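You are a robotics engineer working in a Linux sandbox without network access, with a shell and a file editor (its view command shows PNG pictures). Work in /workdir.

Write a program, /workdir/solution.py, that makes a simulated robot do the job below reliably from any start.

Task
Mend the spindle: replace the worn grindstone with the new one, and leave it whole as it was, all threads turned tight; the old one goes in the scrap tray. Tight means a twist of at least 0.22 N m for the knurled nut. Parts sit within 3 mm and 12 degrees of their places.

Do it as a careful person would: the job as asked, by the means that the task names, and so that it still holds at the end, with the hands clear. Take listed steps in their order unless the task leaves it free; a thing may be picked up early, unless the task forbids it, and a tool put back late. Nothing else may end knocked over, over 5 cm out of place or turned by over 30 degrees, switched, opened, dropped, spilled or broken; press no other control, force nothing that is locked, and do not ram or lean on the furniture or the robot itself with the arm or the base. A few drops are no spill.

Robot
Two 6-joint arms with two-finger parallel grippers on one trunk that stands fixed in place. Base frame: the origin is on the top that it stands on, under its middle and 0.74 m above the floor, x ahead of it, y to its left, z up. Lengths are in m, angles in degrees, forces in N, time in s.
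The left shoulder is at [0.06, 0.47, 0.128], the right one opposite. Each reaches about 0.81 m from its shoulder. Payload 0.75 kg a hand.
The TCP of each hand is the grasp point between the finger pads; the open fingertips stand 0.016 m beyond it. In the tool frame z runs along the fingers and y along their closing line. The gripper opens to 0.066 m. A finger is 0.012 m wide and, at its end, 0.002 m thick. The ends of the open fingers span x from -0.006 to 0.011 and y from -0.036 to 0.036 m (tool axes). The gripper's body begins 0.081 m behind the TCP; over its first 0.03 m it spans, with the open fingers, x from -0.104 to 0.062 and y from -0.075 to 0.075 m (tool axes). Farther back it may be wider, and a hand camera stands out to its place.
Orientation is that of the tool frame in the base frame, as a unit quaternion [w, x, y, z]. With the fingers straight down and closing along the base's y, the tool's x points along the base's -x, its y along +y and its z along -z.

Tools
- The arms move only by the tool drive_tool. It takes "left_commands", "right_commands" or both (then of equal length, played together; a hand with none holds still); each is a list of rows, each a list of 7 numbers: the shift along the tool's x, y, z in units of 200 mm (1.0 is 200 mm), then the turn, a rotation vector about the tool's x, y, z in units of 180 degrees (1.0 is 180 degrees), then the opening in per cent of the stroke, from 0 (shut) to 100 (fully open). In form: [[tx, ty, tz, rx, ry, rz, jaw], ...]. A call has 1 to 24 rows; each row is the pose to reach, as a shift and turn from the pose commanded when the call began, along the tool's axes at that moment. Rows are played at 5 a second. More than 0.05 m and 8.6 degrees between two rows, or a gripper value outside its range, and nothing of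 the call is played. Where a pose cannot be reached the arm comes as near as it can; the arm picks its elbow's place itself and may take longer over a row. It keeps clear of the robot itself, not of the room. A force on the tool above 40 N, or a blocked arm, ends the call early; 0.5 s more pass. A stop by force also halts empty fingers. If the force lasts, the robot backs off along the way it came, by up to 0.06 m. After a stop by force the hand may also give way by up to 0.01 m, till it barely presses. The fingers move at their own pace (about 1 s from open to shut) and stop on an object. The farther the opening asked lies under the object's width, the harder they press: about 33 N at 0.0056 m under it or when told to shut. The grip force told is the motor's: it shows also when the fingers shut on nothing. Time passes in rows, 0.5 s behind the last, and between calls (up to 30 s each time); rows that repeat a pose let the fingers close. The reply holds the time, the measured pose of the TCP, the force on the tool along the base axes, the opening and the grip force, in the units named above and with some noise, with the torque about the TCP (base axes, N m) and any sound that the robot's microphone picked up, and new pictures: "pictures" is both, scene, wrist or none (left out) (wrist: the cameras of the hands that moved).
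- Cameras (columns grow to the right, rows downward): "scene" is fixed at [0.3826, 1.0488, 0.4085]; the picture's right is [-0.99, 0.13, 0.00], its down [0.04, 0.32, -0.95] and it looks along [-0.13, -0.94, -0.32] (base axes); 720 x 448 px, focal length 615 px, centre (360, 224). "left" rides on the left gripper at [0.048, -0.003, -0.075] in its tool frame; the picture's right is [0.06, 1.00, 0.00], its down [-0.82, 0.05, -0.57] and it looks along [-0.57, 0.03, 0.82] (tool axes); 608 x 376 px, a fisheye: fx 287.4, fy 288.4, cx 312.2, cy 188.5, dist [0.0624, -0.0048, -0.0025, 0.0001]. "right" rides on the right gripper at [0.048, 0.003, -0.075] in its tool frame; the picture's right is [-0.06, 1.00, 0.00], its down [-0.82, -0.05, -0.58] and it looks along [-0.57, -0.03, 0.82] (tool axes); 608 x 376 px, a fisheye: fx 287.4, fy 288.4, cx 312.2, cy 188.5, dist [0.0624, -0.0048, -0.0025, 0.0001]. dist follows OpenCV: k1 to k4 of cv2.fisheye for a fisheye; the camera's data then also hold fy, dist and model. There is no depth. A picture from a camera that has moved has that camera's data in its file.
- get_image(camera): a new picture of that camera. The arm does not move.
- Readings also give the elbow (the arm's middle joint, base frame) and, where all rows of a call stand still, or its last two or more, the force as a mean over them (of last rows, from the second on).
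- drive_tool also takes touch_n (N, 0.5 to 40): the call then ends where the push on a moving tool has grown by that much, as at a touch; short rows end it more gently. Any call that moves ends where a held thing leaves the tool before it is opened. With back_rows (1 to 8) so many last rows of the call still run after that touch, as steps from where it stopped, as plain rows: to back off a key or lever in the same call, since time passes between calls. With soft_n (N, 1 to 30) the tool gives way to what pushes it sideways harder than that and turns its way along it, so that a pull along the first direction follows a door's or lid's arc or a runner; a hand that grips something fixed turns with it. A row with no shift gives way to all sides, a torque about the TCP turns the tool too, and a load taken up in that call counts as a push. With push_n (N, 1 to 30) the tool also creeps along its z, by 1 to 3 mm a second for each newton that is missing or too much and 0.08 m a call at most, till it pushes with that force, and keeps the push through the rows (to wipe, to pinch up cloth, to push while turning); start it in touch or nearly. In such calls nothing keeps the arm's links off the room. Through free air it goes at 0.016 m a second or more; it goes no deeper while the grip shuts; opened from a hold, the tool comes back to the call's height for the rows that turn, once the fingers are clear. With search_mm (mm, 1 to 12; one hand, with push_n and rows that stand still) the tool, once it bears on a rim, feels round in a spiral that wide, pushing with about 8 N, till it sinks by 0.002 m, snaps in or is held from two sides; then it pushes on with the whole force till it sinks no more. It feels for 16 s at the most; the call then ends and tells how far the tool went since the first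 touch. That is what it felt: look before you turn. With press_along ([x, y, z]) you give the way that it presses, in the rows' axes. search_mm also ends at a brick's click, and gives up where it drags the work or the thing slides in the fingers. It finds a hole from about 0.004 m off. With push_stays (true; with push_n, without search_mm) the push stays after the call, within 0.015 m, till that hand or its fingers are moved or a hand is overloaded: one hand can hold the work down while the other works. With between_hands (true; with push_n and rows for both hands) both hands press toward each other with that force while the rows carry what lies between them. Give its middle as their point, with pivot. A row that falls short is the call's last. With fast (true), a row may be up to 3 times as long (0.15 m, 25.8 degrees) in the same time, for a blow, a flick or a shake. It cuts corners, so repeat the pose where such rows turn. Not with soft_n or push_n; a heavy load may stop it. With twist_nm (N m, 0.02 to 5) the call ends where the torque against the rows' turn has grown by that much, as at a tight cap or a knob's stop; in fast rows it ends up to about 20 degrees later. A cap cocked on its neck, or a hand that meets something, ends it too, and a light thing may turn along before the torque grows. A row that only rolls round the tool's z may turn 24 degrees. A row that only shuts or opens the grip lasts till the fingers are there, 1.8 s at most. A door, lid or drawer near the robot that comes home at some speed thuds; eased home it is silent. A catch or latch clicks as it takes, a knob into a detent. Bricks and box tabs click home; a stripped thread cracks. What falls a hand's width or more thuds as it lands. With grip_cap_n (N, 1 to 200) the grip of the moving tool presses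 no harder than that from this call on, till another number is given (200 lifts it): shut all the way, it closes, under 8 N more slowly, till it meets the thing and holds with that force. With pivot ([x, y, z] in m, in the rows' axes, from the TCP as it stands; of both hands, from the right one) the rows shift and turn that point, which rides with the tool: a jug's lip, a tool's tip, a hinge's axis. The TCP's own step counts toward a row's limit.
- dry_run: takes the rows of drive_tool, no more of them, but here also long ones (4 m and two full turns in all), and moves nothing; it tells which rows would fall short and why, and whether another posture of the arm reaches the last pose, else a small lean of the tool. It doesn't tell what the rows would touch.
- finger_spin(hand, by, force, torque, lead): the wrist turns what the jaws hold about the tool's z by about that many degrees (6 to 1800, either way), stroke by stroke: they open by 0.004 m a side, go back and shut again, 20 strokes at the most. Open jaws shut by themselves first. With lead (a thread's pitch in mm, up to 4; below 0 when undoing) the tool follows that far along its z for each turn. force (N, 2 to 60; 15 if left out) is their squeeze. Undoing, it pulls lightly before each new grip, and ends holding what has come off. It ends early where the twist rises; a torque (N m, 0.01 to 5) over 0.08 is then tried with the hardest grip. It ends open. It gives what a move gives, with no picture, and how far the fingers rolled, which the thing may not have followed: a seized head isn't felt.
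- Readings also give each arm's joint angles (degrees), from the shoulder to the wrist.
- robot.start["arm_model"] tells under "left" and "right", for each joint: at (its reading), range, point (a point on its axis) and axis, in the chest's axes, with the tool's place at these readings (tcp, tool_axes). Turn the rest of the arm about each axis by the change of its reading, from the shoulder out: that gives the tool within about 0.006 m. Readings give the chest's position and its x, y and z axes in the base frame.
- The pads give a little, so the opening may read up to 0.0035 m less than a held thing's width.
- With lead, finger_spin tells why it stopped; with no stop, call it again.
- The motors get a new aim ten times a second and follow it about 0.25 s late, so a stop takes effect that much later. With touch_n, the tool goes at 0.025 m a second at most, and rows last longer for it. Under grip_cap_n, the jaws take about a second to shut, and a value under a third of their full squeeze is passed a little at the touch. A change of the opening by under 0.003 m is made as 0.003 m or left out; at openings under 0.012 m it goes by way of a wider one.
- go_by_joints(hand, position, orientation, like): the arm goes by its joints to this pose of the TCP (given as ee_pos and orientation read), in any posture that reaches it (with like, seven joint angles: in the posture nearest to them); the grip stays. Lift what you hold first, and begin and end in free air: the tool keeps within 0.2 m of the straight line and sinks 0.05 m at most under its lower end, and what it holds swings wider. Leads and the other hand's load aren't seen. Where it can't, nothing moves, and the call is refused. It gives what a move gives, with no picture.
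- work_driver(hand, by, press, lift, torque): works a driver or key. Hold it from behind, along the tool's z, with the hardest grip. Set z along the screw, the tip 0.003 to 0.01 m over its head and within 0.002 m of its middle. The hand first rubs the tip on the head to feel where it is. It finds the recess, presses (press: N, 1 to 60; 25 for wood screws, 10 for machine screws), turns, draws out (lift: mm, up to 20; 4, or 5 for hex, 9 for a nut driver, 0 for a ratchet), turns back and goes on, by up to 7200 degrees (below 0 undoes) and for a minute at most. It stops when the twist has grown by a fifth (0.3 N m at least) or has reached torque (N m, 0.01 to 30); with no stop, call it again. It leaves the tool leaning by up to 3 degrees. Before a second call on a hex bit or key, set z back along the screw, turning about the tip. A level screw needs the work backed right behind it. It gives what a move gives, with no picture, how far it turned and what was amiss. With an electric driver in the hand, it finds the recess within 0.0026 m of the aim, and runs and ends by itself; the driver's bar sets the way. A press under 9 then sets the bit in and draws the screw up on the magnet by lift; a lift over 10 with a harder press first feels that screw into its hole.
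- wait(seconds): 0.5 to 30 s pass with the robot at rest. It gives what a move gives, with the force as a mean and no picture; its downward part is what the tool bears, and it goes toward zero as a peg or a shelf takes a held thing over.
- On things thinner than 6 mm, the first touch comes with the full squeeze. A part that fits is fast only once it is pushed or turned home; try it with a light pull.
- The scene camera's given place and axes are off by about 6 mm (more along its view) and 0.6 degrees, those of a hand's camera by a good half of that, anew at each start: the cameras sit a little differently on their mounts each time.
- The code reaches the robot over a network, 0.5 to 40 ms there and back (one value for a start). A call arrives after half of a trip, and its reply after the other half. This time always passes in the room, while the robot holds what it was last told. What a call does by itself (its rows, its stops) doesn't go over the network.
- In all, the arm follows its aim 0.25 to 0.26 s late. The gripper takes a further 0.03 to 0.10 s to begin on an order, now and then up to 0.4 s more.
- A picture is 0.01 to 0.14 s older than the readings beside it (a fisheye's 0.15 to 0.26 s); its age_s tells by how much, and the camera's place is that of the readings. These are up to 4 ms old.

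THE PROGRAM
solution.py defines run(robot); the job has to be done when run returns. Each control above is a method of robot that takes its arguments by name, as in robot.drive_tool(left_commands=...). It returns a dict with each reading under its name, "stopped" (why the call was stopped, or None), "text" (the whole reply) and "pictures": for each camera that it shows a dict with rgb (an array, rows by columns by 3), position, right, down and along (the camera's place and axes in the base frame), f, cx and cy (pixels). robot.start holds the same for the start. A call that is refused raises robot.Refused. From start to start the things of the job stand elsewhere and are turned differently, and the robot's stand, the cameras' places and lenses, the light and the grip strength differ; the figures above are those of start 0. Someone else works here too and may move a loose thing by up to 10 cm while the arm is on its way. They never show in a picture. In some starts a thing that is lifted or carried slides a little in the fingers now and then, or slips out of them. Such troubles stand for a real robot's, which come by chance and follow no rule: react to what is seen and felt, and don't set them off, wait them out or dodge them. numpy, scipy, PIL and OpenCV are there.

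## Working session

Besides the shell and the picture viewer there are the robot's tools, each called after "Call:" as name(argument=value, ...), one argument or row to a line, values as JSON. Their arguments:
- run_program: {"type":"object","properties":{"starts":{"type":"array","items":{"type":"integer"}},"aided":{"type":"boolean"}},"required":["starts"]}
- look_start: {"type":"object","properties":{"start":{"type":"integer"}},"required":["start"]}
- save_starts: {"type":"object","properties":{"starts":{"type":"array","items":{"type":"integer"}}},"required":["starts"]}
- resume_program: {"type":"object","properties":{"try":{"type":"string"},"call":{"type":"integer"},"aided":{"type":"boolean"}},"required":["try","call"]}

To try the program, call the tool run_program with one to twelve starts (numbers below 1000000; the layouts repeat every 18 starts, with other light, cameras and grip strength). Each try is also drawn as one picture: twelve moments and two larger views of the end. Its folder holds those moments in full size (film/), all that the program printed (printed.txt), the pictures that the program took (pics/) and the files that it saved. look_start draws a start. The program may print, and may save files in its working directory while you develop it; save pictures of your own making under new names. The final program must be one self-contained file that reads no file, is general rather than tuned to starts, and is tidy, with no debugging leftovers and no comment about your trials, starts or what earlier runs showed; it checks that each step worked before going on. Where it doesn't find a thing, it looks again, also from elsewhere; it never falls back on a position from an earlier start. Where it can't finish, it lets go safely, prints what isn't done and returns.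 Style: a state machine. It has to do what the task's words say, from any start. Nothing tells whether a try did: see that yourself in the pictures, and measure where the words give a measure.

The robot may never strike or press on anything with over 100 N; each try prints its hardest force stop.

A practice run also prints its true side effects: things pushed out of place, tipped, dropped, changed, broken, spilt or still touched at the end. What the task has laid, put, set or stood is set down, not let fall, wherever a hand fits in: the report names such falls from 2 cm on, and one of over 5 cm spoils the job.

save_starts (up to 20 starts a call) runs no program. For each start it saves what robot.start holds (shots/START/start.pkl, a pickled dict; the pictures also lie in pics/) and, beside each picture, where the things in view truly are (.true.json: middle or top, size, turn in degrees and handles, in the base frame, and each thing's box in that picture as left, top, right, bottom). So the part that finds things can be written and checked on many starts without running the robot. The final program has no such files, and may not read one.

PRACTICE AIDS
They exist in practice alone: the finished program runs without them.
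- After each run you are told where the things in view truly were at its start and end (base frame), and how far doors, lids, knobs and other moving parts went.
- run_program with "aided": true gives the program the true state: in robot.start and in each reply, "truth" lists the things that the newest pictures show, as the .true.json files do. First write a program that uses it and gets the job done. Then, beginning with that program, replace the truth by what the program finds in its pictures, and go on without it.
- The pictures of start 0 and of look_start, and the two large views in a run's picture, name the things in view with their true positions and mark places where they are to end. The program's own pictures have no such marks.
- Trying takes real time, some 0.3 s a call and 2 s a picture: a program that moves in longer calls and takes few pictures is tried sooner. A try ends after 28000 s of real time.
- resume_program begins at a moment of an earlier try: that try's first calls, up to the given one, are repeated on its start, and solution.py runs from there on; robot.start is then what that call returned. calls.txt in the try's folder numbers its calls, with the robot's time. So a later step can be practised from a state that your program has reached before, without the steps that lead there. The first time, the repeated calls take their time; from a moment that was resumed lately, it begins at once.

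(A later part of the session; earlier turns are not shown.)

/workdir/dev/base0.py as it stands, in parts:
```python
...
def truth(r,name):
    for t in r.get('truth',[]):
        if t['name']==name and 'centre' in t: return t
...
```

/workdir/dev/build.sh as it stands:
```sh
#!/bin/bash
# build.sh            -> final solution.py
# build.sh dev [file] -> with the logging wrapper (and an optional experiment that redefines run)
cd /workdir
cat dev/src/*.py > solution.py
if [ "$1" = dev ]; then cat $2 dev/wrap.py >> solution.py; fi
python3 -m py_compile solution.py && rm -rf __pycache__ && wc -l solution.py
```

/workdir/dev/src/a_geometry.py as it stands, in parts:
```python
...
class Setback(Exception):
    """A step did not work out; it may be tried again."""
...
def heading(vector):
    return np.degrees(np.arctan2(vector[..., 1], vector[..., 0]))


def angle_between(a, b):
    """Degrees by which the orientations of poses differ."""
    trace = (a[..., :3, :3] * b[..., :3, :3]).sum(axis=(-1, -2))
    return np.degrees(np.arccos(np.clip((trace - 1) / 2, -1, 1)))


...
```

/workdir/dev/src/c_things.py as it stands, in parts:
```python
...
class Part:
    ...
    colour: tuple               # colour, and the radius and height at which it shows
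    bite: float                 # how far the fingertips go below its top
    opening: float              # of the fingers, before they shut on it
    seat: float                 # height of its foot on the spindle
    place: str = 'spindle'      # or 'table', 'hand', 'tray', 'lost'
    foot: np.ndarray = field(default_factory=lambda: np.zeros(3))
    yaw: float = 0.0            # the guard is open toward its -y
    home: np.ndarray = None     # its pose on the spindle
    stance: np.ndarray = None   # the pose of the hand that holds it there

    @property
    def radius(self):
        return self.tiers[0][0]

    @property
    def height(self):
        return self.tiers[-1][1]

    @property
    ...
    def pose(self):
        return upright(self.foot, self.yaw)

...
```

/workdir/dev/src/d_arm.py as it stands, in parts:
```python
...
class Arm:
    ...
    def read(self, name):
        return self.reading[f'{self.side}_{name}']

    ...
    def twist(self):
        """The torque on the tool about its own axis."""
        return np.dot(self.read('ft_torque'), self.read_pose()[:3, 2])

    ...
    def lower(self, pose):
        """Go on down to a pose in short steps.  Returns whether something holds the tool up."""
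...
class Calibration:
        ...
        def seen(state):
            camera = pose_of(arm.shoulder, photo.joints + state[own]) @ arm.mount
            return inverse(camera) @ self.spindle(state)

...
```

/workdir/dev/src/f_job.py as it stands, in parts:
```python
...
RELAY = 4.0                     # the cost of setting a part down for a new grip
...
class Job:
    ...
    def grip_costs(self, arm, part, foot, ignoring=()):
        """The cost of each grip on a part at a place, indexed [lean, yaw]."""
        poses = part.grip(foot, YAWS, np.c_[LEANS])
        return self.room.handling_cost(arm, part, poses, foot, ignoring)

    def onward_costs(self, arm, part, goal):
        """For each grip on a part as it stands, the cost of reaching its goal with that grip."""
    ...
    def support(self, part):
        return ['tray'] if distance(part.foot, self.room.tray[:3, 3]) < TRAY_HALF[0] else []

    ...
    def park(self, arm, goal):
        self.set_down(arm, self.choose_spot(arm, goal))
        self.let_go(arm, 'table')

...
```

```bash
cd /workdir; sed -n 1,380p dev/src/f_job.py
```

```text
# ---------------------------------------------------------------------------------------- job

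PITCH = 0.00175
THREAD_LENGTH = 0.01            # how far above its seat the nut leaves the thread
TIGHT, FIRM = 0.26, 0.33        # N m as read: what is enough, and what is aimed for
RELAY = 4.0                     # the cost of setting a part down for a new grip
SURVEY = ((0.38, 0.37, -15, 0), (0.27, 0.25, -20, 0), (0.15, 0.2, -15, 18), (0.2, 0.3, -70, 12))
SIGHTS = np.array([[-0.04, 0, 0.18], [-0.055, 0, 0.24], [-0.065, 0, 0.28]])
SIGHTS_PAST_LOAD = np.array([[-0.03, side * 0.14, z] for side in (-1, 1) for z in (0.17, 0.22)])


class State(Enum):
    SURVEY = 'find the spindle, the tray and the new stone'
    GAUGE = 'measure where they stand'
    GUARD_OFF = 'take off the guard'
    NUT_OFF = 'unscrew the nut'
    FLANGE_OFF = 'take off the flange'
    WORN_OUT = 'put the worn stone in the scrap tray'
    NEW_IN = 'fit the new stone'
    FLANGE_ON = 'fit the flange'
    NUT_ON = 'start the nut on its thread'
    NUT_DOWN = 'run the nut down'
    NUT_TIGHT = 'tighten the nut'
    GUARD_ON = 'fit the guard'
    CHECK = 'check that all is in place'
    DONE = 'done'


def cheapest(costs):
    """Index of the least of an array of costs."""
    if not np.isfinite(costs).any():
        raise Setback('no pose within reach is clear of the things around')
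    return np.unravel_index(np.argmin(costs), np.shape(costs))


class Job:
    """The state machine.  Each state is a method, which may name a state to go back to."""

    def __init__(self, robot):
        self.robot = robot
        self.arms = [Arm(robot, 'left'), Arm(robot, 'right')]
        self.parts = spindle_parts()
        self.worn, self.flange, self.nut, self.guard, self.new = self.parts
        self.room = Room(self.arms, self.parts)
        self.worker = self.arms[0]      # the arm that works on the spindle
        self.views = []                 # (arm, photo) of the survey
        self.stroke = (0, 0)            # the yaws between which the hand turns the nut
        self.nut_lean = 0
        self.setbacks = dict.fromkeys(State, 0)

    def run(self):
        order, state = list(State), State.SURVEY
        while state is not State.DONE:
            try:
                state = getattr(self, state.name.lower())() or order[order.index(state) + 1]
            except (Setback, self.robot.Refused) as trouble:
                print(f'Trouble while trying to {state.value}: {trouble}')
                self.setbacks[state] += 1
                if self.setbacks[state] > 5:
                    print('Not done:', '; '.join(s.value for s in order[order.index(state):-1]))
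                    break
                self.attempt(self.recover)
        self.leave()

    def attempt(self, action, *arguments):
        try:
            action(*arguments)
        except (Setback, self.robot.Refused) as trouble:
            print(trouble)

    def recover(self):
        """Note what has been dropped, and free the hands that carry nothing."""
        for arm in self.arms:
            if arm.load:
                arm.set_fingers(0)
                if not arm.grips(arm.load):
                    part, arm.load = arm.load, None
                    part.place, part.foot = 'lost', (arm.pose() @ arm.hold)[:3, 3] * [1, 1, 0]
            if not arm.load and arm.opening < FULL_OPENING:
                arm.set_fingers(FULL_OPENING)

    def leave(self):
        """Set down whatever is held, and take both hands out of the way."""
        self.attempt(self.recover)
        for arm in self.arms:
            if arm.load:
                self.attempt(self.park, arm, 'table')
            self.attempt(self.retire, arm)

    # ------------------------------------------------------------------------------- states

    def survey(self):
        self.views, shift = [], 0.03 * self.setbacks[State.SURVEY]
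        for arm in self.arms:
            pictures = []
            for x, y, yaw, lean in SURVEY:
                point = [x + shift, (y + shift * np.sin(90 * shift)) * arm.sign, 0.32]
                self.go(arm, hand_pose(point, (yaw + 200 * shift) * arm.sign, lean))
                pictures.append(arm.picture())
            arm.fit_mount(pictures)
            self.views += [(arm, arm.photo_of(picture)) for picture in pictures]
        for part, height in ((self.guard, PLATE_TOP), (self.new, 0)):
            guesses = [guess for _, photo in self.views for guess in part_guesses(
                photo, part, photo.pose[:3, 3] * [1, 1, 0] + [0.05, 0, height], 0.4, 1)]
            score, pose = max(guesses, key=lambda guess: guess[0], default=(0, None))
            if score < 0.2:
                raise Setback(f'the {part.name} was not seen')
            part.foot = pose[:3, 3]
        self.new.place = 'table'
        self.place_tray([photo for _, photo in self.views], [0.3, 0], 0.55)

    def gauge(self):
        room, guard = self.room, self.guard
        self.worker = min(self.arms, key=lambda arm: distance(arm.shoulder, guard.foot))
        calibration = Calibration(self.arms, guard)
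        looks, side = [], 70 * self.setbacks[State.GAUGE] + self.worker.sign * 110
        for slant, turn in ((30, 0), (12, 0)):
            photo = self.look_at(self.worker, guard.foot + 0.05 * UP, slant, side + turn)
            if not calibration.learn(self.worker, photo, guard.foot):
                if self.setbacks[State.GAUGE] < 2:
                    raise Setback('the spindle does not show clearly')
                self.setbacks[State.GAUGE] += 1
                return State.SURVEY
            guard.foot = calibration.spindle()[:3, 3] + PLATE_TOP * UP
            if not looks:
                looks = [view for view in self.views if calibration.learn(*view, guard.foot)]
            looks.append((self.worker, photo))
        spindle = calibration.spindle()
        guard.foot = spindle[:3, 3] + PLATE_TOP * UP
        yaws = heading(spindle[:3, 0]) + np.array([0, 180])
        fits = sum(guard_fit(arm.place_photo(photo), guard, guard.foot, yaws) for arm, photo in looks)
        guard.yaw = wrapped(yaws[np.argmax(fits)])
        room.spindle = upright(spindle[:3, 3], guard.yaw)
        for part in self.parts[:4]:
            part.foot = spindle[:3, 3] + part.seat * UP
        photos = [arm.place_photo(photo) for arm, photo in self.views + looks[-1:]
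                  if arm in calibration.last_joints]
        self.place_tray(photos, room.tray[:2, 3], 0.09)
        known = [block.hull(0.012) for block in room.blocks()]
        room.leaflet, room.ground = find_leaflet(photos, spindle[:3, 3], known), 0
        points = grid(np.arange(0, 0.6, 0.005), span(0.5, 0.005))
        bare = blur(bare_table(photos, spindle[:3, 3], points), 4) > 0.96
        room.spots = points[::4, ::4][bare[::4, ::4]]
        self.choose_stances()

    def guard_off(self):
        if self.guard.place != 'table':
            self.park(self.take(self.guard, 'table'), 'spindle')

    def nut_off(self):
        arm, nut = self.worker, self.nut
        if nut.place == 'spindle':
            if nut.home is None:
                self.take_hold(arm, nut, lambda: nut.grip(nut.foot, self.stroke[1], self.nut_lean))
                nut.home, nut.stance = arm.pose() @ arm.hold, arm.pose()
            for _ in range(int(1.6 * self.strokes_needed())):
                self.turn_nut(*self.stroke)
                if self.nut_rise() > 0.7 * THREAD_LENGTH and self.nut_comes_up():
                    break
            else:
                raise Setback('the nut does not come off')
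            arm.load, nut.place = nut, 'hand'
            arm.move(0.02, pace=0.01)
        if nut.place != 'table':
            self.park(self.take(nut, 'table'), 'spindle')

    def flange_off(self):
        if self.flange.place != 'table':
            self.park(self.take(self.flange, 'table'), 'spindle')

    def worn_out(self):
        worn = self.worn
        if worn.place != 'tray':
            arm = self.bring(worn, 'tray')
            self.let_go(arm, 'tray')
        self.check_tray()

    def new_in(self):
        self.new.home, self.new.stance = self.worn.home, self.worn.stance
        if self.new.place != 'spindle':
            self.let_go(self.bring(self.new, 'spindle'), 'spindle')
        self.check_seated(self.new)

    def flange_on(self):
        if self.flange.place != 'spindle':
            self.let_go(self.bring(self.flange, 'spindle'), 'spindle')
        self.check_seated(self.flange)

    def nut_on(self):
        nut = self.nut
        if nut.place != 'spindle':
            arm = self.bring(nut, 'spindle')
            nut.foot = (arm.pose() @ arm.hold)[:3, 3]
            self.roll_nut(self.stroke[0] - self.stroke[1])
            if self.nut_comes_up():
                arm.move(0.01)
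                raise Setback('the nut has not caught the thread')
            arm.load, nut.place = None, 'spindle'

    def nut_down(self):
        for _ in range(int(1.6 * self.strokes_needed())):
            if self.turn_nut(*self.stroke[::-1], twist_nm=0.2):
                if self.nut_rise() < 0.003:
                    return
                self.turn_nut(*self.stroke)
                raise Setback('the nut binds above its seat')
        raise Setback('the nut does not come to its seat')

    def nut_tight(self):
        arm, nut = self.worker, self.nut
        self.grip_nut(self.stroke[1])
        at_rest, twist, straining = arm.twist(), 0, 0
        for _ in range(25):
            arm.move(0, -1.2, nut.foot)
            twist = max(twist, at_rest - arm.twist())
            straining += twist > 0.15
            if twist >= FIRM or straining > 7:
                break
        arm.move(0, 1.0, nut.foot)
        arm.set_fingers(nut.opening)
        if not straining:
            return State.NUT_DOWN
        if twist < TIGHT:
            raise Setback(f'the nut took only {twist:.2f} N m')
        self.check_seated(nut)

    def guard_on(self):
        if self.guard.place != 'spindle':
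            self.let_go(self.bring(self.guard, 'spindle'), 'spindle')

    def check(self):
        guard = self.guard
        self.face_guard(self.worker)
        off = distance(guard.foot, self.room.spindle[:3, 3])
        turned = abs(wrapped(guard.yaw - heading(self.room.spindle[:3, 0])))
        if turned > 7:
            self.setbacks[State.GUARD_ON] += 1
            print(f'The guard is {1000 * off:.1f} mm off and turned by {turned:.0f} degrees')

    # ------------------------------------------------------------------------------ looking

    def go(self, arm, pose):
        for other in self.arms:
            if other is not arm:
                self.retire(other)
        self.room.travel(arm, pose)

    def retire(self, arm):
        if np.linalg.norm((arm.pose() - arm.rest_pose)[:3, 3]) > 0.07:
            self.room.travel(arm, arm.rest_pose)

    def look_costs(self, arm, point, slant=0, side=None):
        """Tool poses that show a point, best from `slant` degrees toward the heading `side`."""
        sights = SIGHTS_PAST_LOAD if arm.load else SIGHTS
        poses = hand_pose(point, YAWS, np.c_[np.arange(-30, 41, 10)], sights[:, None, None])
        eye = (poses @ arm.mount)[..., :3, 3] - point
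        askew = np.degrees(np.arctan2(distance(eye, [0, 0]), eye[..., 2])) - slant
        costs = self.room.cost(arm, poses) + (askew / 20) ** 2 + 2 * np.linalg.norm(eye, axis=-1)
        costs += angle_between(poses, arm.pose()) / 200
        if side is not None:
            costs += (wrapped(heading(eye) - side) / 50) ** 2
        return poses, costs

    def look_at(self, arm, point, slant=0, side=None):
        poses, costs = self.look_costs(arm, point, slant, side)
        self.go(arm, poses[cheapest(costs)])
        photo = arm.photo()
        if arm.load:
            mask_part(photo, arm.load, arm.pose() @ arm.hold)
        return photo

    def spot(self, photo, part, near, reach):
        """Look for a part in a photo, and note where it stands.  Returns whether it is there."""
        others = [other.foot for other in self.parts
                  if other is not part and other.place in ('table', 'tray')]
        for score, pose in part_guesses(photo, part, near, reach):
            if score > 0.22 and all(distance(pose[:3, 3], foot) > 0.02 for foot in others):
                pose, quality = fit_part(photo, part, pose, spread(0.1, [0.002, 0.002, 0.003]))
                if quality > 0.3:
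                    part.foot = pose[:3, 3]
                    return True
        return False

    def seek(self, part):
        """Find a part that is not where it was: look there, then farther and farther around."""
        last = part.foot * [1, 1, 0]
        part.place = 'lost'
        rings = [circle(r, 0, count)[:, :3] for r, count in ((0, 1), (0.15, 5), (0.3, 9))]
        for point in last + np.vstack(rings):
            costs = [self.look_costs(arm, point)[1].min() + 0.5 * (arm is not self.worker)
                     for arm in self.arms]
            if min(costs) < 8:
                photo = self.look_at(self.arms[np.argmin(costs)], point)
                if self.spot(photo, part, point, 0.2):
                    part.place = 'table'
                    return
        raise Setback(f'the {part.name} is not to be seen')

    def place_tray(self, photos, near, reach):
        pose, share = max((find_tray(photo, near, reach) for photo in photos), key=lambda f: f[1])
        if share < 0.6:
            raise Setback('the tray was not seen')
        self.room.tray = pose

    def face_guard(self, arm):
        """Look at the guard's open side, to learn how it is turned."""
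        guard, yaws = self.guard, np.arange(-180, 180)
        for turn in (0, 120, -120):
            photo = self.look_at(arm, guard.foot + 0.05 * UP, 32, guard.yaw - 90 + turn)
            if not self.spot(photo, guard, guard.foot, 0.12):
                self.seek(guard)
                continue
            fits = guard_fit(photo, guard, guard.foot, yaws)
            best = np.argmax(fits)
            if fits[best] - fits[abs(wrapped(yaws - yaws[best])) > 15].max() > 1.5:
                guard.yaw = yaws[best]
                return
        raise Setback('the open side of the guard does not show')

    def check_seated(self, part):
        pass

    def check_tray(self):
        pass

    # ----------------------------------------------------------------------------- planning

    def grip_costs(self, arm, part, foot, ignoring=()):
        """The cost of each grip on a part at a place, indexed [lean, yaw]."""
        poses = part.grip(foot, YAWS, np.c_[LEANS])
        return self.room.handling_cost(arm, part, poses, foot, ignoring)

    def onward_costs(self, arm, part, goal):
        """For each grip on a part as it stands, the cost of reaching its goal with that grip."""
        costs = np.zeros((len(LEANS), len(YAWS)))
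        if goal == 'tray':
            foot = self.room.tray[:3, 3] + TRAY_FLOOR * UP
            return costs + self.grip_costs(arm, part, foot, ['tray']).min(axis=1, keepdims=True)
        if goal == 'spindle':
            if arm is not self.worker:
                return costs + np.inf
            turn = heading(part.home[:3, 0]) - part.yaw if part is self.guard else 0
            poses = part.grip(part.home[:3, 3], YAWS + turn, np.c_[LEANS])
            fitting = self.fitting_costs(part, poses)
            return fitting if part is self.guard else costs + fitting.min(axis=1, keepdims=True)
        return costs

    def fitting_costs(self, part, poses):
        """The aim at the spindle is best with the hand as it was when the part came off."""
        cost = self.room.handling_cost(self.worker, part, poses, part.home[:3, 3], self.parts[:4])
        return np.where(np.isfinite(cost), (angle_between(poses, part.stance) / 4.5) ** 2, np.inf)

    def choose_stances(self):
        """Decide how the hand is to hold each part on the spindle."""
        arm, stack = self.worker, self.parts[:4]
        costs = {part: self.grip_costs(arm, part, part.foot, stack) for part in stack}
        for onward in (self.onward_costs(arm, self.worn, 'tray'),
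                       self.grip_costs(arm, self.new, self.new.foot)):
            least = onward.min(axis=1, keepdims=True)
            costs[self.worn] += np.minimum(least, min(least.min(), 2 * RELAY) + RELAY)
        for part in stack:
            lean, yaw = cheapest(costs[part])
            part.stance = part.grip(part.foot, YAWS[yaw], LEANS[lean])
        steps = np.arange(5, 15)
        strokes = np.array([np.mean([np.roll(costs[self.nut], -k, axis=1) for k in range(n + 1)],
                                    axis=0) + 20 / n for n in steps])
        length, lean, yaw = cheapest(strokes)
        self.stroke, self.nut_lean = (YAWS[yaw], YAWS[yaw] + 10 * steps[length]), LEANS[lean]

    def choose_grip(self, part, goal):
        """The arm, yaw and lean with which to take a part from the table."""
        costs = [self.grip_costs(arm, part, part.foot, self.support(part))
                 + np.minimum(self.onward_costs(arm, part, goal), 2 * RELAY) for arm in self.arms]
        arm, lean, yaw = cheapest(np.array(costs))
        return self.arms[arm], YAWS[yaw], LEANS[lean]

    def support(self, part):
        return ['tray'] if distance(part.foot, self.room.tray[:3, 3]) < TRAY_HALF[0] else []
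```

```bash
cd /workdir; sed -n 381,900p dev/src/f_job.py
```

```text
    def choose_spot(self, arm, goal):
        """The pose in which to park the load, so that it can be taken on to its goal."""
        room, part = self.room, arm.load
        spots = room.spots[room.gaps(room.spots) > part.radius + 0.025]
        spots = spots[distance(spots, part.foot) > 0.04 * (part.foot[2] < 0.01)]
        costs = 4 * distance(spots, room.spindle[:3, 3])
        for other in self.parts:
            if other is not part and other.place != 'lost':
                wanted = 0.19 if self.guard in (part, other) else 0.12
                costs += 15 * np.maximum(wanted - distance(spots, other.foot), 0)
        costs += 15 * np.maximum(0.1 + 0.7 * part.height - distance(spots, room.tray[:3, 3]), 0)
        onward = [self.onward_costs(each, part, goal).min(axis=1) for each in self.arms]
        best = (np.inf, None)
        for k in np.argsort(costs):
            if costs[k] > best[0] - 1:
                break
            poses = upright(spots[k], part.yaw + YAWS)
            here = costs[k] + room.handling_cost(arm, part, poses @ inverse(arm.hold), spots[k])
            if here.min() < best[0]:
                here += min((self.grip_costs(each, part, spots[k]).min(axis=1) + later).min()
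                            for each, later in zip(self.arms, onward) if np.isfinite(later).any())
                best = min(best, (here.min(), poses[np.argmin(here)]), key=lambda found: found[0])
        if best[1] is None:
            raise Setback(f'there is no place to set the {part.name} down')
        return best[1]

    # ----------------------------------------------------------------------------- handling

    def take(self, part, goal):
        """Get a part into a hand, wherever it is.  Returns the arm that has it."""
        for _ in range(6):
            if part.place == 'hand':
                return next(arm for arm in self.arms if arm.load is part)
            if part.place == 'lost':
                self.seek(part)
            if part.place == 'spindle':
                arm, stance, foot = self.worker, part.stance, part.foot
                part.yaw = part.yaw if part is self.guard else heading(-stance[:3, 0])
                self.take_hold(arm, part, lambda: upright(part.foot - foot) @ stance)
                if part.home is None:
                    part.home, part.stance = arm.pose() @ arm.hold, arm.pose()
            else:
                if part is self.guard:
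                    self.face_guard(self.worker)
                arm, yaw, lean = self.choose_grip(part, goal)
                part.yaw = part.yaw if part is self.guard else yaw
                if not self.take_hold(arm, part, lambda: part.grip(part.foot, yaw, lean)):
                    continue
            arm.load, part.place = part, 'hand'
            arm.move(CLEAR_HEIGHT - part.foot[2] if part.foot[2] > 0.01 else 0.03, pace=0.012)
        raise Setback(f'the {part.name} keeps getting away')

    def take_hold(self, arm, part, grip):
        """Close the fingers on a part.  Returns False if it turns out to stand elsewhere.

        `grip` gives the tool pose for the part's place as it is known at the moment."""
        clear, start = part.bite + 0.006, part.foot
        self.go(arm, raised(grip(), clear + 0.04))
        for reach in (0.12, 0.03, 0.03, 0.03):
            before, on_spindle = part.foot, part.place == 'spindle'
            if not self.spot(arm.photo(), part, part.foot, 0.012 if on_spindle else reach):
                if on_spindle:
                    raise Setback(f'the {part.name} does not show on the spindle')
                part.place = 'lost'
                return False
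            if distance(part.foot, start) > 0.025:
                return False
            if reach < 0.1 and distance(part.foot, before) < 0.0015:
                break
            arm.opening = part.opening
            arm.settle(raised(grip(), clear))
        if arm.lower(grip()) and arm.height() - grip()[2, 3] > 0.0035:
            raise Setback(f'the fingers do not get round the {part.name}')
        arm.set_fingers(0)
        if not arm.grips(part):
            raise Setback(f'the fingers have not closed on the {part.name}')
        arm.hold = inverse(arm.pose()) @ part.pose
        self.check_hold(arm, part)
        return True

    def check_hold(self, arm, part):
        """Measure how a part sits between the fingers."""
        photo, tool = arm.photo(), arm.pose()
        pose, quality = fit_part(photo, part, tool @ arm.hold, spread(0.1, 0.002), search=8)
        if quality < 0.3 or not arm.grips(part):
            raise Setback(f'the {part.name} does not sit well in the hand')
        arm.hold = inverse(tool) @ pose

    def bring(self, part, goal):
        """Carry a part till it bears on its goal.  Returns the arm, which still holds it."""
        for _ in range(3):
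            arm = self.take(part, goal)
            if self.fit_on(arm) if goal == 'spindle' else self.lay_in_tray(arm):
                return arm
            self.park(arm, goal)
        raise Setback(f'no hand gets the {part.name} to the {goal}')

    def fit_on(self, arm):
        """Lower the load onto the spindle.  Returns False if it needs another grip for that."""
        part = arm.load
        homes = part.home[None] if part is self.guard else upright(part.home[:3, 3], YAWS)
        costs = self.fitting_costs(part, homes @ inverse(arm.hold))
        if arm is not self.worker or costs.min() > 2 * RELAY:
            return False
        home = homes[cheapest(costs)]
        top = SHAFT_TOP + (0.003 if part is self.guard else 0) - part.seat
        end = THREAD_LENGTH if part is self.nut else 0
        for shift in np.r_[np.zeros((1, 3)), circle(0.0016, 0, 5)[:, :3]]:
            self.go(arm, raised(home, CLEAR_HEIGHT - part.seat) @ inverse(arm.hold))
            self.check_hold(arm, part)
            seated = upright(shift) @ home @ inverse(arm.hold)
            arm.settle(raised(seated, top + 0.005))
            held_up = arm.lower(raised(seated, end - 0.008))
            above = arm.height() - seated[2, 3] - end
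            if held_up and abs(above) < 0.004:
                return True
            arm.move(CLEAR_HEIGHT - part.seat - end - above, pace=0.012)
        raise Setback(f'the {part.name} does not go onto the spindle')

    def lay_in_tray(self, arm):
        """Lower the load into the tray.  Returns False if it needs another grip for that."""
        room = self.room
        for look in (False, True):
            if look:
                photo = self.look_at(arm, room.tray[:3, 3])
                self.place_tray([photo], room.tray[:2, 3], 0.15)
            foot = room.tray[:3, 3] + TRAY_FLOOR * UP
            poses = upright(foot, YAWS)
            costs = room.handling_cost(arm, arm.load, poses @ inverse(arm.hold), foot, ['tray'])
            if costs.min() > 2 * RELAY:
                return False
        self.set_down(arm, poses[cheapest(costs)])
        return True

    def park(self, arm, goal):
        self.set_down(arm, self.choose_spot(arm, goal))
        self.let_go(arm, 'table')

    def set_down(self, arm, pose):
        """Lower the load till it stands."""
        self.go(arm, raised(pose, 0.045) @ inverse(arm.hold))
        self.check_hold(arm, arm.load)
        standing = pose @ inverse(arm.hold)
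        arm.settle(raised(standing, 0.03))
        if not arm.lower(raised(standing, -0.018)) or arm.height() - standing[2, 3] > 0.011:
            arm.load.foot = pose[:3, 3]
            raise Setback(f'the {arm.load.name} does not come to stand')

    def let_go(self, arm, place):
        part, pose = arm.load, arm.pose() @ arm.hold
        arm.set_fingers(part.opening)
        arm.load, part.place, part.foot, part.yaw = None, place, pose[:3, 3], heading(pose[:3, 0])
        arm.move(part.bite + 0.025, pace=0.012)

    # ------------------------------------------------------------------------------ the nut

    def strokes_needed(self):
        return 360 * THREAD_LENGTH / PITCH / (self.stroke[1] - self.stroke[0])

    def nut_rise(self):
        return self.nut.foot[2] - self.nut.home[2, 3]

    def grip_nut(self, yaw):
        """Bring the open fingers round the nut at a yaw, centre them and close them."""
        arm, nut = self.worker, self.nut

        def grip():
            return nut.grip(nut.foot, yaw, self.nut_lean)

        if np.linalg.norm((arm.pose() - grip())[:3, 3]) > 0.012:
            self.take_hold(arm, nut, grip)
            return
        arm.set_fingers(nut.opening)
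        middle = np.mean(self.stroke)
        now = middle + wrapped(heading(-arm.pose()[:3, 0]) - middle)
        arm.move(0, yaw - now, nut.foot, rest=1)
        pose, quality = fit_part(arm.photo(), nut, nut.pose, spread(0.1, 0.001), search=6)
        if quality < 0.3:
            raise Setback('the nut does not show between the fingers')
        nut.foot = pose[:3, 3]
        for _ in range(3):
            if np.linalg.norm((arm.pose() - grip())[:3, 3]) < 0.001:
                break
            arm.steer(grip())
        arm.set_fingers(0)
        if not arm.grips(nut):
            raise Setback('the fingers have not closed on the nut')
        arm.hold = inverse(arm.pose()) @ upright(nut.foot, yaw)

    def roll_nut(self, degrees, **options):
        """Turn the gripped nut along its thread.  Returns whether the twist ended the turn."""
        arm, before = self.worker, self.worker.pose()
        stopped = arm.move(PITCH * degrees / 360, degrees, self.nut.foot, **options)
        turned = np.sign(degrees) * angle_between(before, arm.pose())
        self.nut.foot = self.nut.foot + PITCH * turned / 360 * UP
        return stopped

    def turn_nut(self, start, end, **options):
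        self.grip_nut(start)
        return self.roll_nut(end - start, **options)

    def nut_comes_up(self):
        """Pull lightly at the gripped nut."""
        arm = self.worker
        aim, slack, height, force = arm.aim, arm.slack, arm.height(), arm.read('wrist_force')[2]
        for _ in range(4):
            arm.move(0.003)
            if arm.height() - height > 0.0035:
                return True
            if force - arm.read('wrist_force')[2] > 14:
                break
        arm.drive([aim])
        arm.slack = slack
        return False


def run(robot):
    Job(robot).run()
```

```bash
cd /workdir; cat dev/lib.py dev/t_plan.py; ls -la /tmp/surv.pkl; cat dev/t_cal.py; ls runs; ls runs/020_start0 | head -20
```

```text
"""dev helper: load the modules in dev/src into one namespace"""
import glob,sys,pickle,json,os
sys.path.insert(0,'/workdir/dev')
for _f in sorted(glob.glob('/workdir/dev/src/*.py')): exec(compile(open(_f).read(),_f,'exec'))
np.set_printoptions(precision=4, suppress=True, linewidth=170)
def show(im,name='/workdir/view/m.png'): cv2.imwrite(name,np.clip(im,0,255).astype(np.uint8)[:,:,::-1])
def tile(ims,cols):
    h=max(i.shape[0] for i in ims); w=max(i.shape[1] for i in ims)
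    M=np.zeros((h*((len(ims)+cols-1)//cols),w*cols,3),np.uint8)
    for k,i in enumerate(ims): M[(k//cols)*h:(k//cols)*h+i.shape[0],(k%cols)*w:(k%cols)*w+i.shape[1]]=np.clip(i,0,255)
    return M
def read_pose(r,side):
    q=r[side+'_orientation']; return frame(Rotation.from_quat([q[1],q[2],q[3],q[0]]).as_matrix(),np.array(r[side+'_ee_pos']))
def survey_runs():
    return dict(sorted({int(r.split('start')[1]):r for r in glob.glob('/workdir/runs/009_start*')+glob.glob('/workdir/runs/010_start*')}.items()))
def logpics(run):
    out={}; last=None
    for tag,p,R,r in pickle.load(open(run+'/log.pkl','rb')):
        if 't' in r: last=r
        for c,d in r.get('pictures',{}).items(): out[tag if c!='scene' else tag+'_scene']=(d,last,r)
    return out
def overlay(photo,outline,pose,match=None,s=3,pad=12):
    im=cv2.resize(np.clip(photo.rgb,0,255).astype(np.uint8),None,fx=s,fy=s,interpolation=cv2.INTER_CUBIC)
    uv=photo.pixels(apply(pose,outline[:,:3]))
    for k,u in enumerate(uv): cv2.circle(im,(int(round((u[0]+.5)*s-.5)),int(round((u[1]+.5)*s-.5))),1,(0,255,0) if match is None or match[k]>.3 else (255,0,255),-1)
    a=np.clip(uv.min(0)-pad,0,[600,370]).astype(int)*s; b=np.clip(uv.max(0)+pad,8,[608,376]).astype(int)*s
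    return im[a[1]:b[1],a[0]:b[0]]
"""offline planning check with true layouts"""
from lib import *
from t_cal import Fake
import time
def layout(s):
    T={}
    for f in glob.glob(f'/workdir/shots/{s}/pics/*.true.json'):
        for t in json.load(open(f))['things']:
            if 'centre' in t: T[t['name']]=t
    D=pickle.load(open('/tmp/surv.pkl','rb'))
    if s in D: T={**D[s][2],**T}
    return T
def setup(s):
    T=layout(s); j=Job(Fake(s)); r=j.room; P=lambda n: upright(np.r_[T[n]['centre'][:2],0],T[n]['yaw'])
    r.spindle=P('wheel guard'); r.tray=P('scrap tray'); r.leaflet=P('leaflet') if 'leaflet' in T else upright([.43,.02,0],-135); r.ground=0
    for p in j.parts[:4]: p.foot=r.spindle[:3,3]+p.seat*UP
    j.guard.yaw=T['wheel guard']['yaw']; j.new.foot=P('new grindstone')[:3,3]; j.new.place='table'
    pts=grid(np.arange(0,.6,.02),span(.5,.02)).reshape(-1,3); loc=apply(inverse(r.spindle),pts)
    r.spots=pts[(loc[:,1]>-.3)&(loc[:,1]<.45)]
    j.worker=min(j.arms,key=lambda a:distance(a.shoulder,j.guard.foot)); return j
def desc(p): return f"{heading(-p[:3,0]):.0f}/{np.degrees(np.arcsin(p[2,0])):.0f}"
def take(j,p,goal):
    if p.place=='spindle':
        arm=j.worker; g=p.stance
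        if p is not j.guard: p.yaw=heading(-g[:3,0])
        p.home=p.pose
    else:
        arm,yaw,lean=j.choose_grip(p,goal); g=p.grip(p.foot,yaw,lean)
        if p is not j.guard: p.yaw=yaw
    arm.hold=inverse(g)@p.pose; arm.load=p; p.place='hand'; return arm,f'{arm.side[0]}{desc(g)}'
def park(j,arm,goal):
    P=j.choose_spot(arm,goal); p=arm.load; p.foot=P[:3,3]; p.yaw=heading(P[:3,0]); p.place='table'; arm.load=None
    return f'>({P[0,3]:.2f},{P[1,3]:.2f})'
if __name__=='__main__':
  for s in map(int,sys.argv[1:]) if sys.argv[1:] else range(18):
    j=setup(s); t0=time.time(); j.choose_stances(); j.nut.stance=j.nut.grip(j.nut.foot,j.stroke[1],j.nut_lean)
    o=f'{s:2d} stroke {j.stroke[0]}..{j.stroke[1]}/{j.nut_lean}'
    try:
        for p in (j.guard,j.nut,j.flange):
            a,d=take(j,p,'table'); o+=f' {p.name[0].upper()}:{d}'+park(j,a,'spindle')
        for p,goal in ((j.worn,'tray'),(j.new,'spindle'),(j.flange,'spindle'),(j.nut,'spindle'),(j.guard,'spindle')):
            if p is j.new: p.home,p.stance=j.worn.home,j.worn.stance
            o+=f' {p.name[:3]}:'
            for k in range(3):
                a,d=take(j,p,goal); o+=d
                if goal=='tray':
                    foot=j.room.tray[:3,3]+.004*UP; c=j.room.handling_cost(a,p,upright(foot,YAWS)@inverse(a.hold),foot,['tray']).min()
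                else:
                    homes=p.home[None] if p is j.guard else upright(p.home[:3,3],YAWS); foot=p.home[:3,3]
                    c=j.fitting_costs(p,homes@inverse(a.hold)).min() if a is j.worker else np.inf
                if c<=2*RELAY: o+=f'[{c:.1f}]'; p.place=goal; p.foot=foot; a.load=None; break
                o+=park(j,a,goal)
    except Setback as e: o+=' !!'+str(e)
    print(o,f'{time.time()-t0:.1f}s')
-rw-r--r-- 1 agent agent 329262508 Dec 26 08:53 /tmp/surv.pkl
from lib import *
import time
class Fake:
    def __init__(s,start): s.start=pickle.load(open(f'/workdir/shots/{start}/start.pkl','rb'))
def survey(s,run,verbose=True):
    P=logpics(run); T={}
    for d,last,r in P.values():
        for t in r.get('truth',[]):
            if 'centre' in t: T[t['name']]=t
    rb=Fake(s); arms=[Arm(rb,'left'),Arm(rb,'right')]; parts=spindle_parts(); guard=parts[3]; views=[]
    for a in arms:
        pics=[P[a.side+str(k)][0] for k in range(3)]; a.fit_mount(pics)
        for k,d in enumerate(pics): views.append((a,a.photo_of(d),k))
    cal=Calibration(arms,guard); o=f'{s}:'; near=np.r_[T['wheel guard']['centre'][:2],.012]
    for a,ph,k in views:
        if cal.learn(a,ph,near): o+=f' {a.side[0]}{k}'
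    for v in views: v[0].place_photo(v[1])
    S=cal.spindle()
    if verbose: print(o,'err',np.round((S[:2,3]-T['wheel guard']['centre'][:2])*1e3),round(wrapped(2*(np.degrees(cal.state[14])-T['wheel guard']['yaw']))/2,1),np.round(np.degrees(cal.state[:12]),1))
    return arms,cal,views,T
if __name__=='__main__':
  R={s:survey(s,run) for s,run in survey_runs().items()}
  for s,(arms,cal,views,T) in R.items():
    for a in arms: a.robot=None
  pickle.dump({s:([(a.side,a in cal.last_joints,ph.__dict__,k) for a,ph,k in views],cal.spindle(),T) for s,(arms,cal,views,T) in R.items()},open('/tmp/surv.pkl','wb'))
002_start0
003_start0
004_start0
005_start0
006_start0
007_start0
008_start3
008_start4
009_start0
009_start17
009_start3
010_start1
010_start11
010_start13
010_start15
010_start16
010_start2
010_start4
010_start5
010_start6
010_start7
010_start8
010_start9
011_start0
012_start0
013_start0
014_start0
015_start0
016_start0
017_start0
020_start0
calls.txt
film
film.png
log.pkl
out.txt
pics
printed.txt
solution.py
```

```bash
cd /workdir; python3 - <<'E'
import re
p='dev/src/f_job.py'; s=open(p).read()
s=s.replace("""        costs = [self.grip_costs(arm, part, part.foot, self.support(part))
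                 + np.minimum(self.onward_costs(arm, part, goal), 2 * RELAY) for arm in self.arms]
""","""        costs = []
        for arm in self.arms:
            onward = self.onward_costs(arm, part, goal)
            onward[onward > 2 * RELAY] = 2 * RELAY * (1 + 2 * part.relays)
            costs.append(onward + self.grip_costs(arm, part, part.foot, self.support(part)))
""")
s=s.replace("""            self.park(arm, goal)
        raise Setback(f'no hand""","""            self.park(arm, goal)
            part.relays += 1
        raise Setback(f'no hand""")
open(p,'w').write(s)
p='dev/src/c_things.py'; s=open(p).read()
s=s.replace("""    stance: np.ndarray = None   # the pose of the hand that holds it there
""","""    stance: np.ndarray = None   # the pose of the hand that holds it there
    relays: int = 0             # how often it was set down for a new grip
""")
open(p,'w').write(s)
p='dev/t_plan.py'; s=open(p).read()
s=s.replace("o+=park(j,a,goal)\n    except","o+=park(j,a,goal); p.relays+=1\n    except")
open(p,'w').write(s)
E
cat > dev/wrap.py <<'E'


# ---- dev wrapper
import pickle as _pk, sys as _sys, traceback as _tb, builtins as _bi, time as _time
np.set_printoptions(precision=4, suppress=True, linewidth=170)
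_out = open('out.txt', 'w'); _LOG = []; _DEPTH = [0]; _NP = [0]
def print(*a):
    line = ' '.join(str(x) for x in a)
    _out.write(f'{SPY.n:4d} {SPY.t:6.1f} ' + ' ' * _DEPTH[0] + line + '\n'); _out.flush()
    if line.startswith(('Trouble', 'Not done')): _bi.print(SPY.n, line)
class _Spy:
    def __init__(s, robot):
        s._r = robot; s.start = robot.start; s.Refused = robot.Refused; s.n = 0; s.t = 0; s.truth = {}; s.seen = {}; s.pic = 0
        s.note(robot.start)
    def note(s, r):
        s.t = r.get('t', s.t)
        if r.get('pictures'): s.pic = s.n
        for t in r.get('truth', []):
            if 'centre' in t: s.truth[t['name']] = t; s.seen[t['name']] = s.pic
    def __getattr__(s, name):
        def call(**kw):
            r = getattr(s._r, name)(**kw); s.n += 1; s.note(r)
            f = _sys._getframe(1); st = []
            while f is not None:
                if f.f_code.co_name != 'traced': st.append(f.f_code.co_name)
                f = f.f_back
            _LOG.append((s.n, name, st[:8], kw, dict(r)))
            if r.get('stopped') or r.get('heard'): print('** stopped:', r.get('stopped'), 'heard:', r.get('heard'))
            return r
        return call
_NAMES = {'worn stone': 'worn grindstone', 'new stone': 'new grindstone', 'flange': 'clamp flange', 'nut': 'knurled nut', 'guard': 'wheel guard'}
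def _mm(v): return '(' + ','.join(f'{1000 * x:.1f}' for x in v) + ')'
def _err(part, foot):
    t = SPY.truth.get(_NAMES[part.name])
    if not t: return ''
    c = np.array(t['centre']); c[2] = t['foot_top_z'][0]
    return f" err{_mm(foot - c)} tilt {t.get('tilt')} yaw {t.get('yaw')}" + ('' if SPY.seen[_NAMES[part.name]] == SPY.pic else ' stale')
def _desc(p): return f"{_mm(p[:3, 3])} y{heading(-p[:3, 0]):.0f}/l{np.degrees(np.arcsin(p[2, 0])):.0f}"
def _short(a):
    if isinstance(a, Part): return a.name
    if isinstance(a, Arm): return a.side
    if isinstance(a, np.ndarray) and a.shape == (4, 4): return _desc(a) if a[2, 2] < 0 else f'{_mm(a[:3, 3])}@{heading(a[:3, 0]):.0f}'
    if isinstance(a, np.ndarray) and a.shape == (3,): return _mm(a)
    if isinstance(a, (float, np.floating)): return f'{a:.4g}'
    if isinstance(a, tuple): return '(' + ', '.join(_short(x) for x in a) + ')'
    if isinstance(a, (str, int, bool, np.bool_, np.integer, State)) or a is None: return str(a)
    return '.'
def _trace(owner, name, after=None, enter=True):
    if (name not in globals()) if owner is None else not hasattr(owner, name): return
    fn = globals()[name] if owner is None else getattr(owner, name)
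    def traced(*a, **k):
        shown = ' '.join(_short(x) for x in a if not isinstance(x, Job))
        if enter: print(name, shown)
        _DEPTH[0] += 1
        try: r = fn(*a, **k)
        finally: _DEPTH[0] -= 1
        if after or not enter or r is not None: print(('= ' if enter else name + ' ' + shown + ' = ') + _short(r), after(r, *a, **k) if after else '')
        return r
    if owner is None: globals()[name] = traced
    else: setattr(owner, name, traced)
def _install():
    for s in State:
        _trace(Job, s.name.lower())
    for n in 'recover leave look_at seek face_guard take bring fit_on lay_in_tray park set_down check_seated check_tray retire_'.split(): _trace(Job, n)
    _trace(Job, 'take_hold', lambda r, j, arm, part, *a: f"w {arm.read('width')} hold {_mm(arm.hold[:3, 3])}")
    _trace(Job, 'spot', lambda r, j, ph, part, *a, **k: _mm(part.foot) + _err(part, part.foot), False)
    _trace(Job, 'check_hold', lambda r, j, arm, part, *a, **k: 'hold ' + _mm(arm.hold[:3, 3]) + f" w {arm.read('width')}" + _err(part, (arm.pose() @ arm.hold)[:3, 3]), False)
    _trace(Job, 'let_go', None, False)
    _trace(Job, 'choose_grip', None, False); _trace(Job, 'choose_spot', None, False)
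    _trace(Job, 'choose_stances', lambda r, j: f'{j.worker.side} stroke {j.stroke} lean {j.nut_lean} ' + ' '.join(_desc(p.stance) for p in j.parts[:4]) + f' spindle {_short(j.room.spindle)}' + _err(j.guard, j.guard.foot) + f' tray {_short(j.room.tray)} leaflet {_short(j.room.leaflet)} spots {len(j.room.spots)} offs {np.round(np.degrees(j.worker.offsets), 1)}', False)
    _trace(Job, 'turn_nut', lambda r, j, *a, **k: f'foot {_mm(j.nut.foot)} T {j.worker.twist():.2f} F {j.worker.read("wrist_force")} w {j.worker.read("width")}' + _err(j.nut, j.nut.foot), False)
    _trace(Job, 'nut_comes_up', None, False)
    _trace(Arm, 'settle', lambda r, arm, pose: 'miss ' + _mm((arm.pose() - pose)[:3, 3]) + f' {angle_between(arm.pose(), pose):.1f}deg', False)
    _trace(Arm, 'lower', lambda r, arm, pose, *a, **k: 'miss ' + _mm((arm.pose() - pose)[:3, 3]) + f' F {arm.read("wrist_force")}', False)
    _trace(Room, 'travel', lambda r, room, arm, pose, *a, **k: 'miss ' + _mm((arm.pose() - pose)[:3, 3]), False)
    _trace(Calibration, 'learn', None, False)
    _trace(None, 'fit_part', None, False)
_run = run
def run(robot):
    global SPY
    SPY = _Spy(robot); _install(); t0 = _time.time()
    try:
        _run(SPY)
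    except BaseException:
        print(_tb.format_exc()); _bi.print(_tb.format_exc()[-600:])
    finally:
        _pk.dump(_LOG, open('log.pkl', 'wb'))
        _bi.print('calls', SPY.n, 't', SPY.t, 'real', round(_time.time() - t0), 'cpu', round(_time.process_time()))
E
cd dev; python3 t_plan.py 11 3 4; cd ..; dev/build.sh dev
```

```text
11 stroke -80..60/5 G:l-50/5>(0.10,0.28) N:l60/5>(0.28,0.20) F:l-50/5>(0.26,0.38) wor:l-50/5[0.1] new:r-20/40>(0.14,-0.06)r-80/20>(0.14,-0.10)r-60/15>(0.14,-0.06) fla:l-40/5[0.0] nut:l20/5[0.0] gua:l10/5[0.0] 7.5s
 3 stroke -70..40/20 G:r-10/15>(0.28,-0.14) N:r40/20>(0.28,0.06) F:r-10/15>(0.28,-0.34) wor:r-10/15[0.5] new:l-60/5>(0.38,0.02)r-180/15[0.0] fla:r20/15[0.0] nut:r-40/20[0.0] gua:r50/15[0.0] 12.6s
 4 stroke -60..80/10 G:l-10/10>(0.34,0.10) N:l80/10>(0.30,0.30) F:l-10/10>(0.20,-0.06) wor:l-10/10>(0.30,-0.06)r10/-0[0.0] new:l-30/10[0.0] fla:l10/10[0.0] nut:l-30/10[0.0] gua:l-110/10[0.0] 10.7s
1671 solution.py
```

Call:
run_program(
  starts=[0],
  aided=true,
)

```text
start 0: the program ran to its end; ended at 403 s after 305 calls; force stops 0; side effects: none; picture: runs/021_start0/film.png
truly, at the start (base frame, m): new grindstone middle [0.165, 0.057, 0.013], turned 56.0 degrees; clamp flange middle [0.247, 0.177, 0.093], turned -135.0 degrees; knurled nut middle [0.247, 0.177, 0.107], turned -135.0 degrees; wheel guard middle [0.248, 0.177, 0.08], turned -135.0 degrees; worn grindstone middle [0.247, 0.177, 0.074], turned -135.0 degrees; scrap tray top [0.453, 0.396, 0.004], turned -135.0 degrees; scrap tray middle [0.453, 0.396, 0.011], turned -135.0 degrees; leaflet middle [0.398, 0.029, 0.133], turned -136.0 degrees
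truly, at the end (base frame, m): new grindstone middle [0.165, 0.057, 0.013], turned 56.0 degrees; clamp flange middle [0.354, 0.461, 0.007], turned -86.0 degrees; knurled nut middle [0.354, 0.283, 0.007], turned -34.0 degrees; wheel guard middle [0.177, 0.358, 0.068], turned -174.0 degrees; worn grindstone middle [0.247, 0.177, 0.074], turned -135.0 degrees; scrap tray top [0.453, 0.396, 0.004], turned -135.0 degrees; scrap tray middle [0.453, 0.396, 0.011], turned -135.0 degrees
36 Trouble while trying to take off the guard: the guard does not sit well in the hand
288 Trouble while trying to put the worn stone in the scrap tray: the worn stone does not show on the spindle
292 Trouble while trying to put the worn stone in the scrap tray: the worn stone does not show on the spindle
295 Trouble while trying to put the worn stone in the scrap tray: the worn stone does not show on the spindle
298 Trouble while trying to put the worn stone in the scrap tray: the worn stone does not show on the spindle
301 Trouble while trying to put the worn stone in the scrap tray: the worn stone does not show on the spindle
304 Trouble while trying to put the worn stone in the scrap tray: the worn stone does not show on the spindle
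304 Not done: put the worn stone in the scrap tray; fit the new stone; fit the flange; start the nut on its thread; run the nut down; tighten the nut; fit the guard; check that all is in place
calls 305 t 402.6 real 671 cpu 42
```

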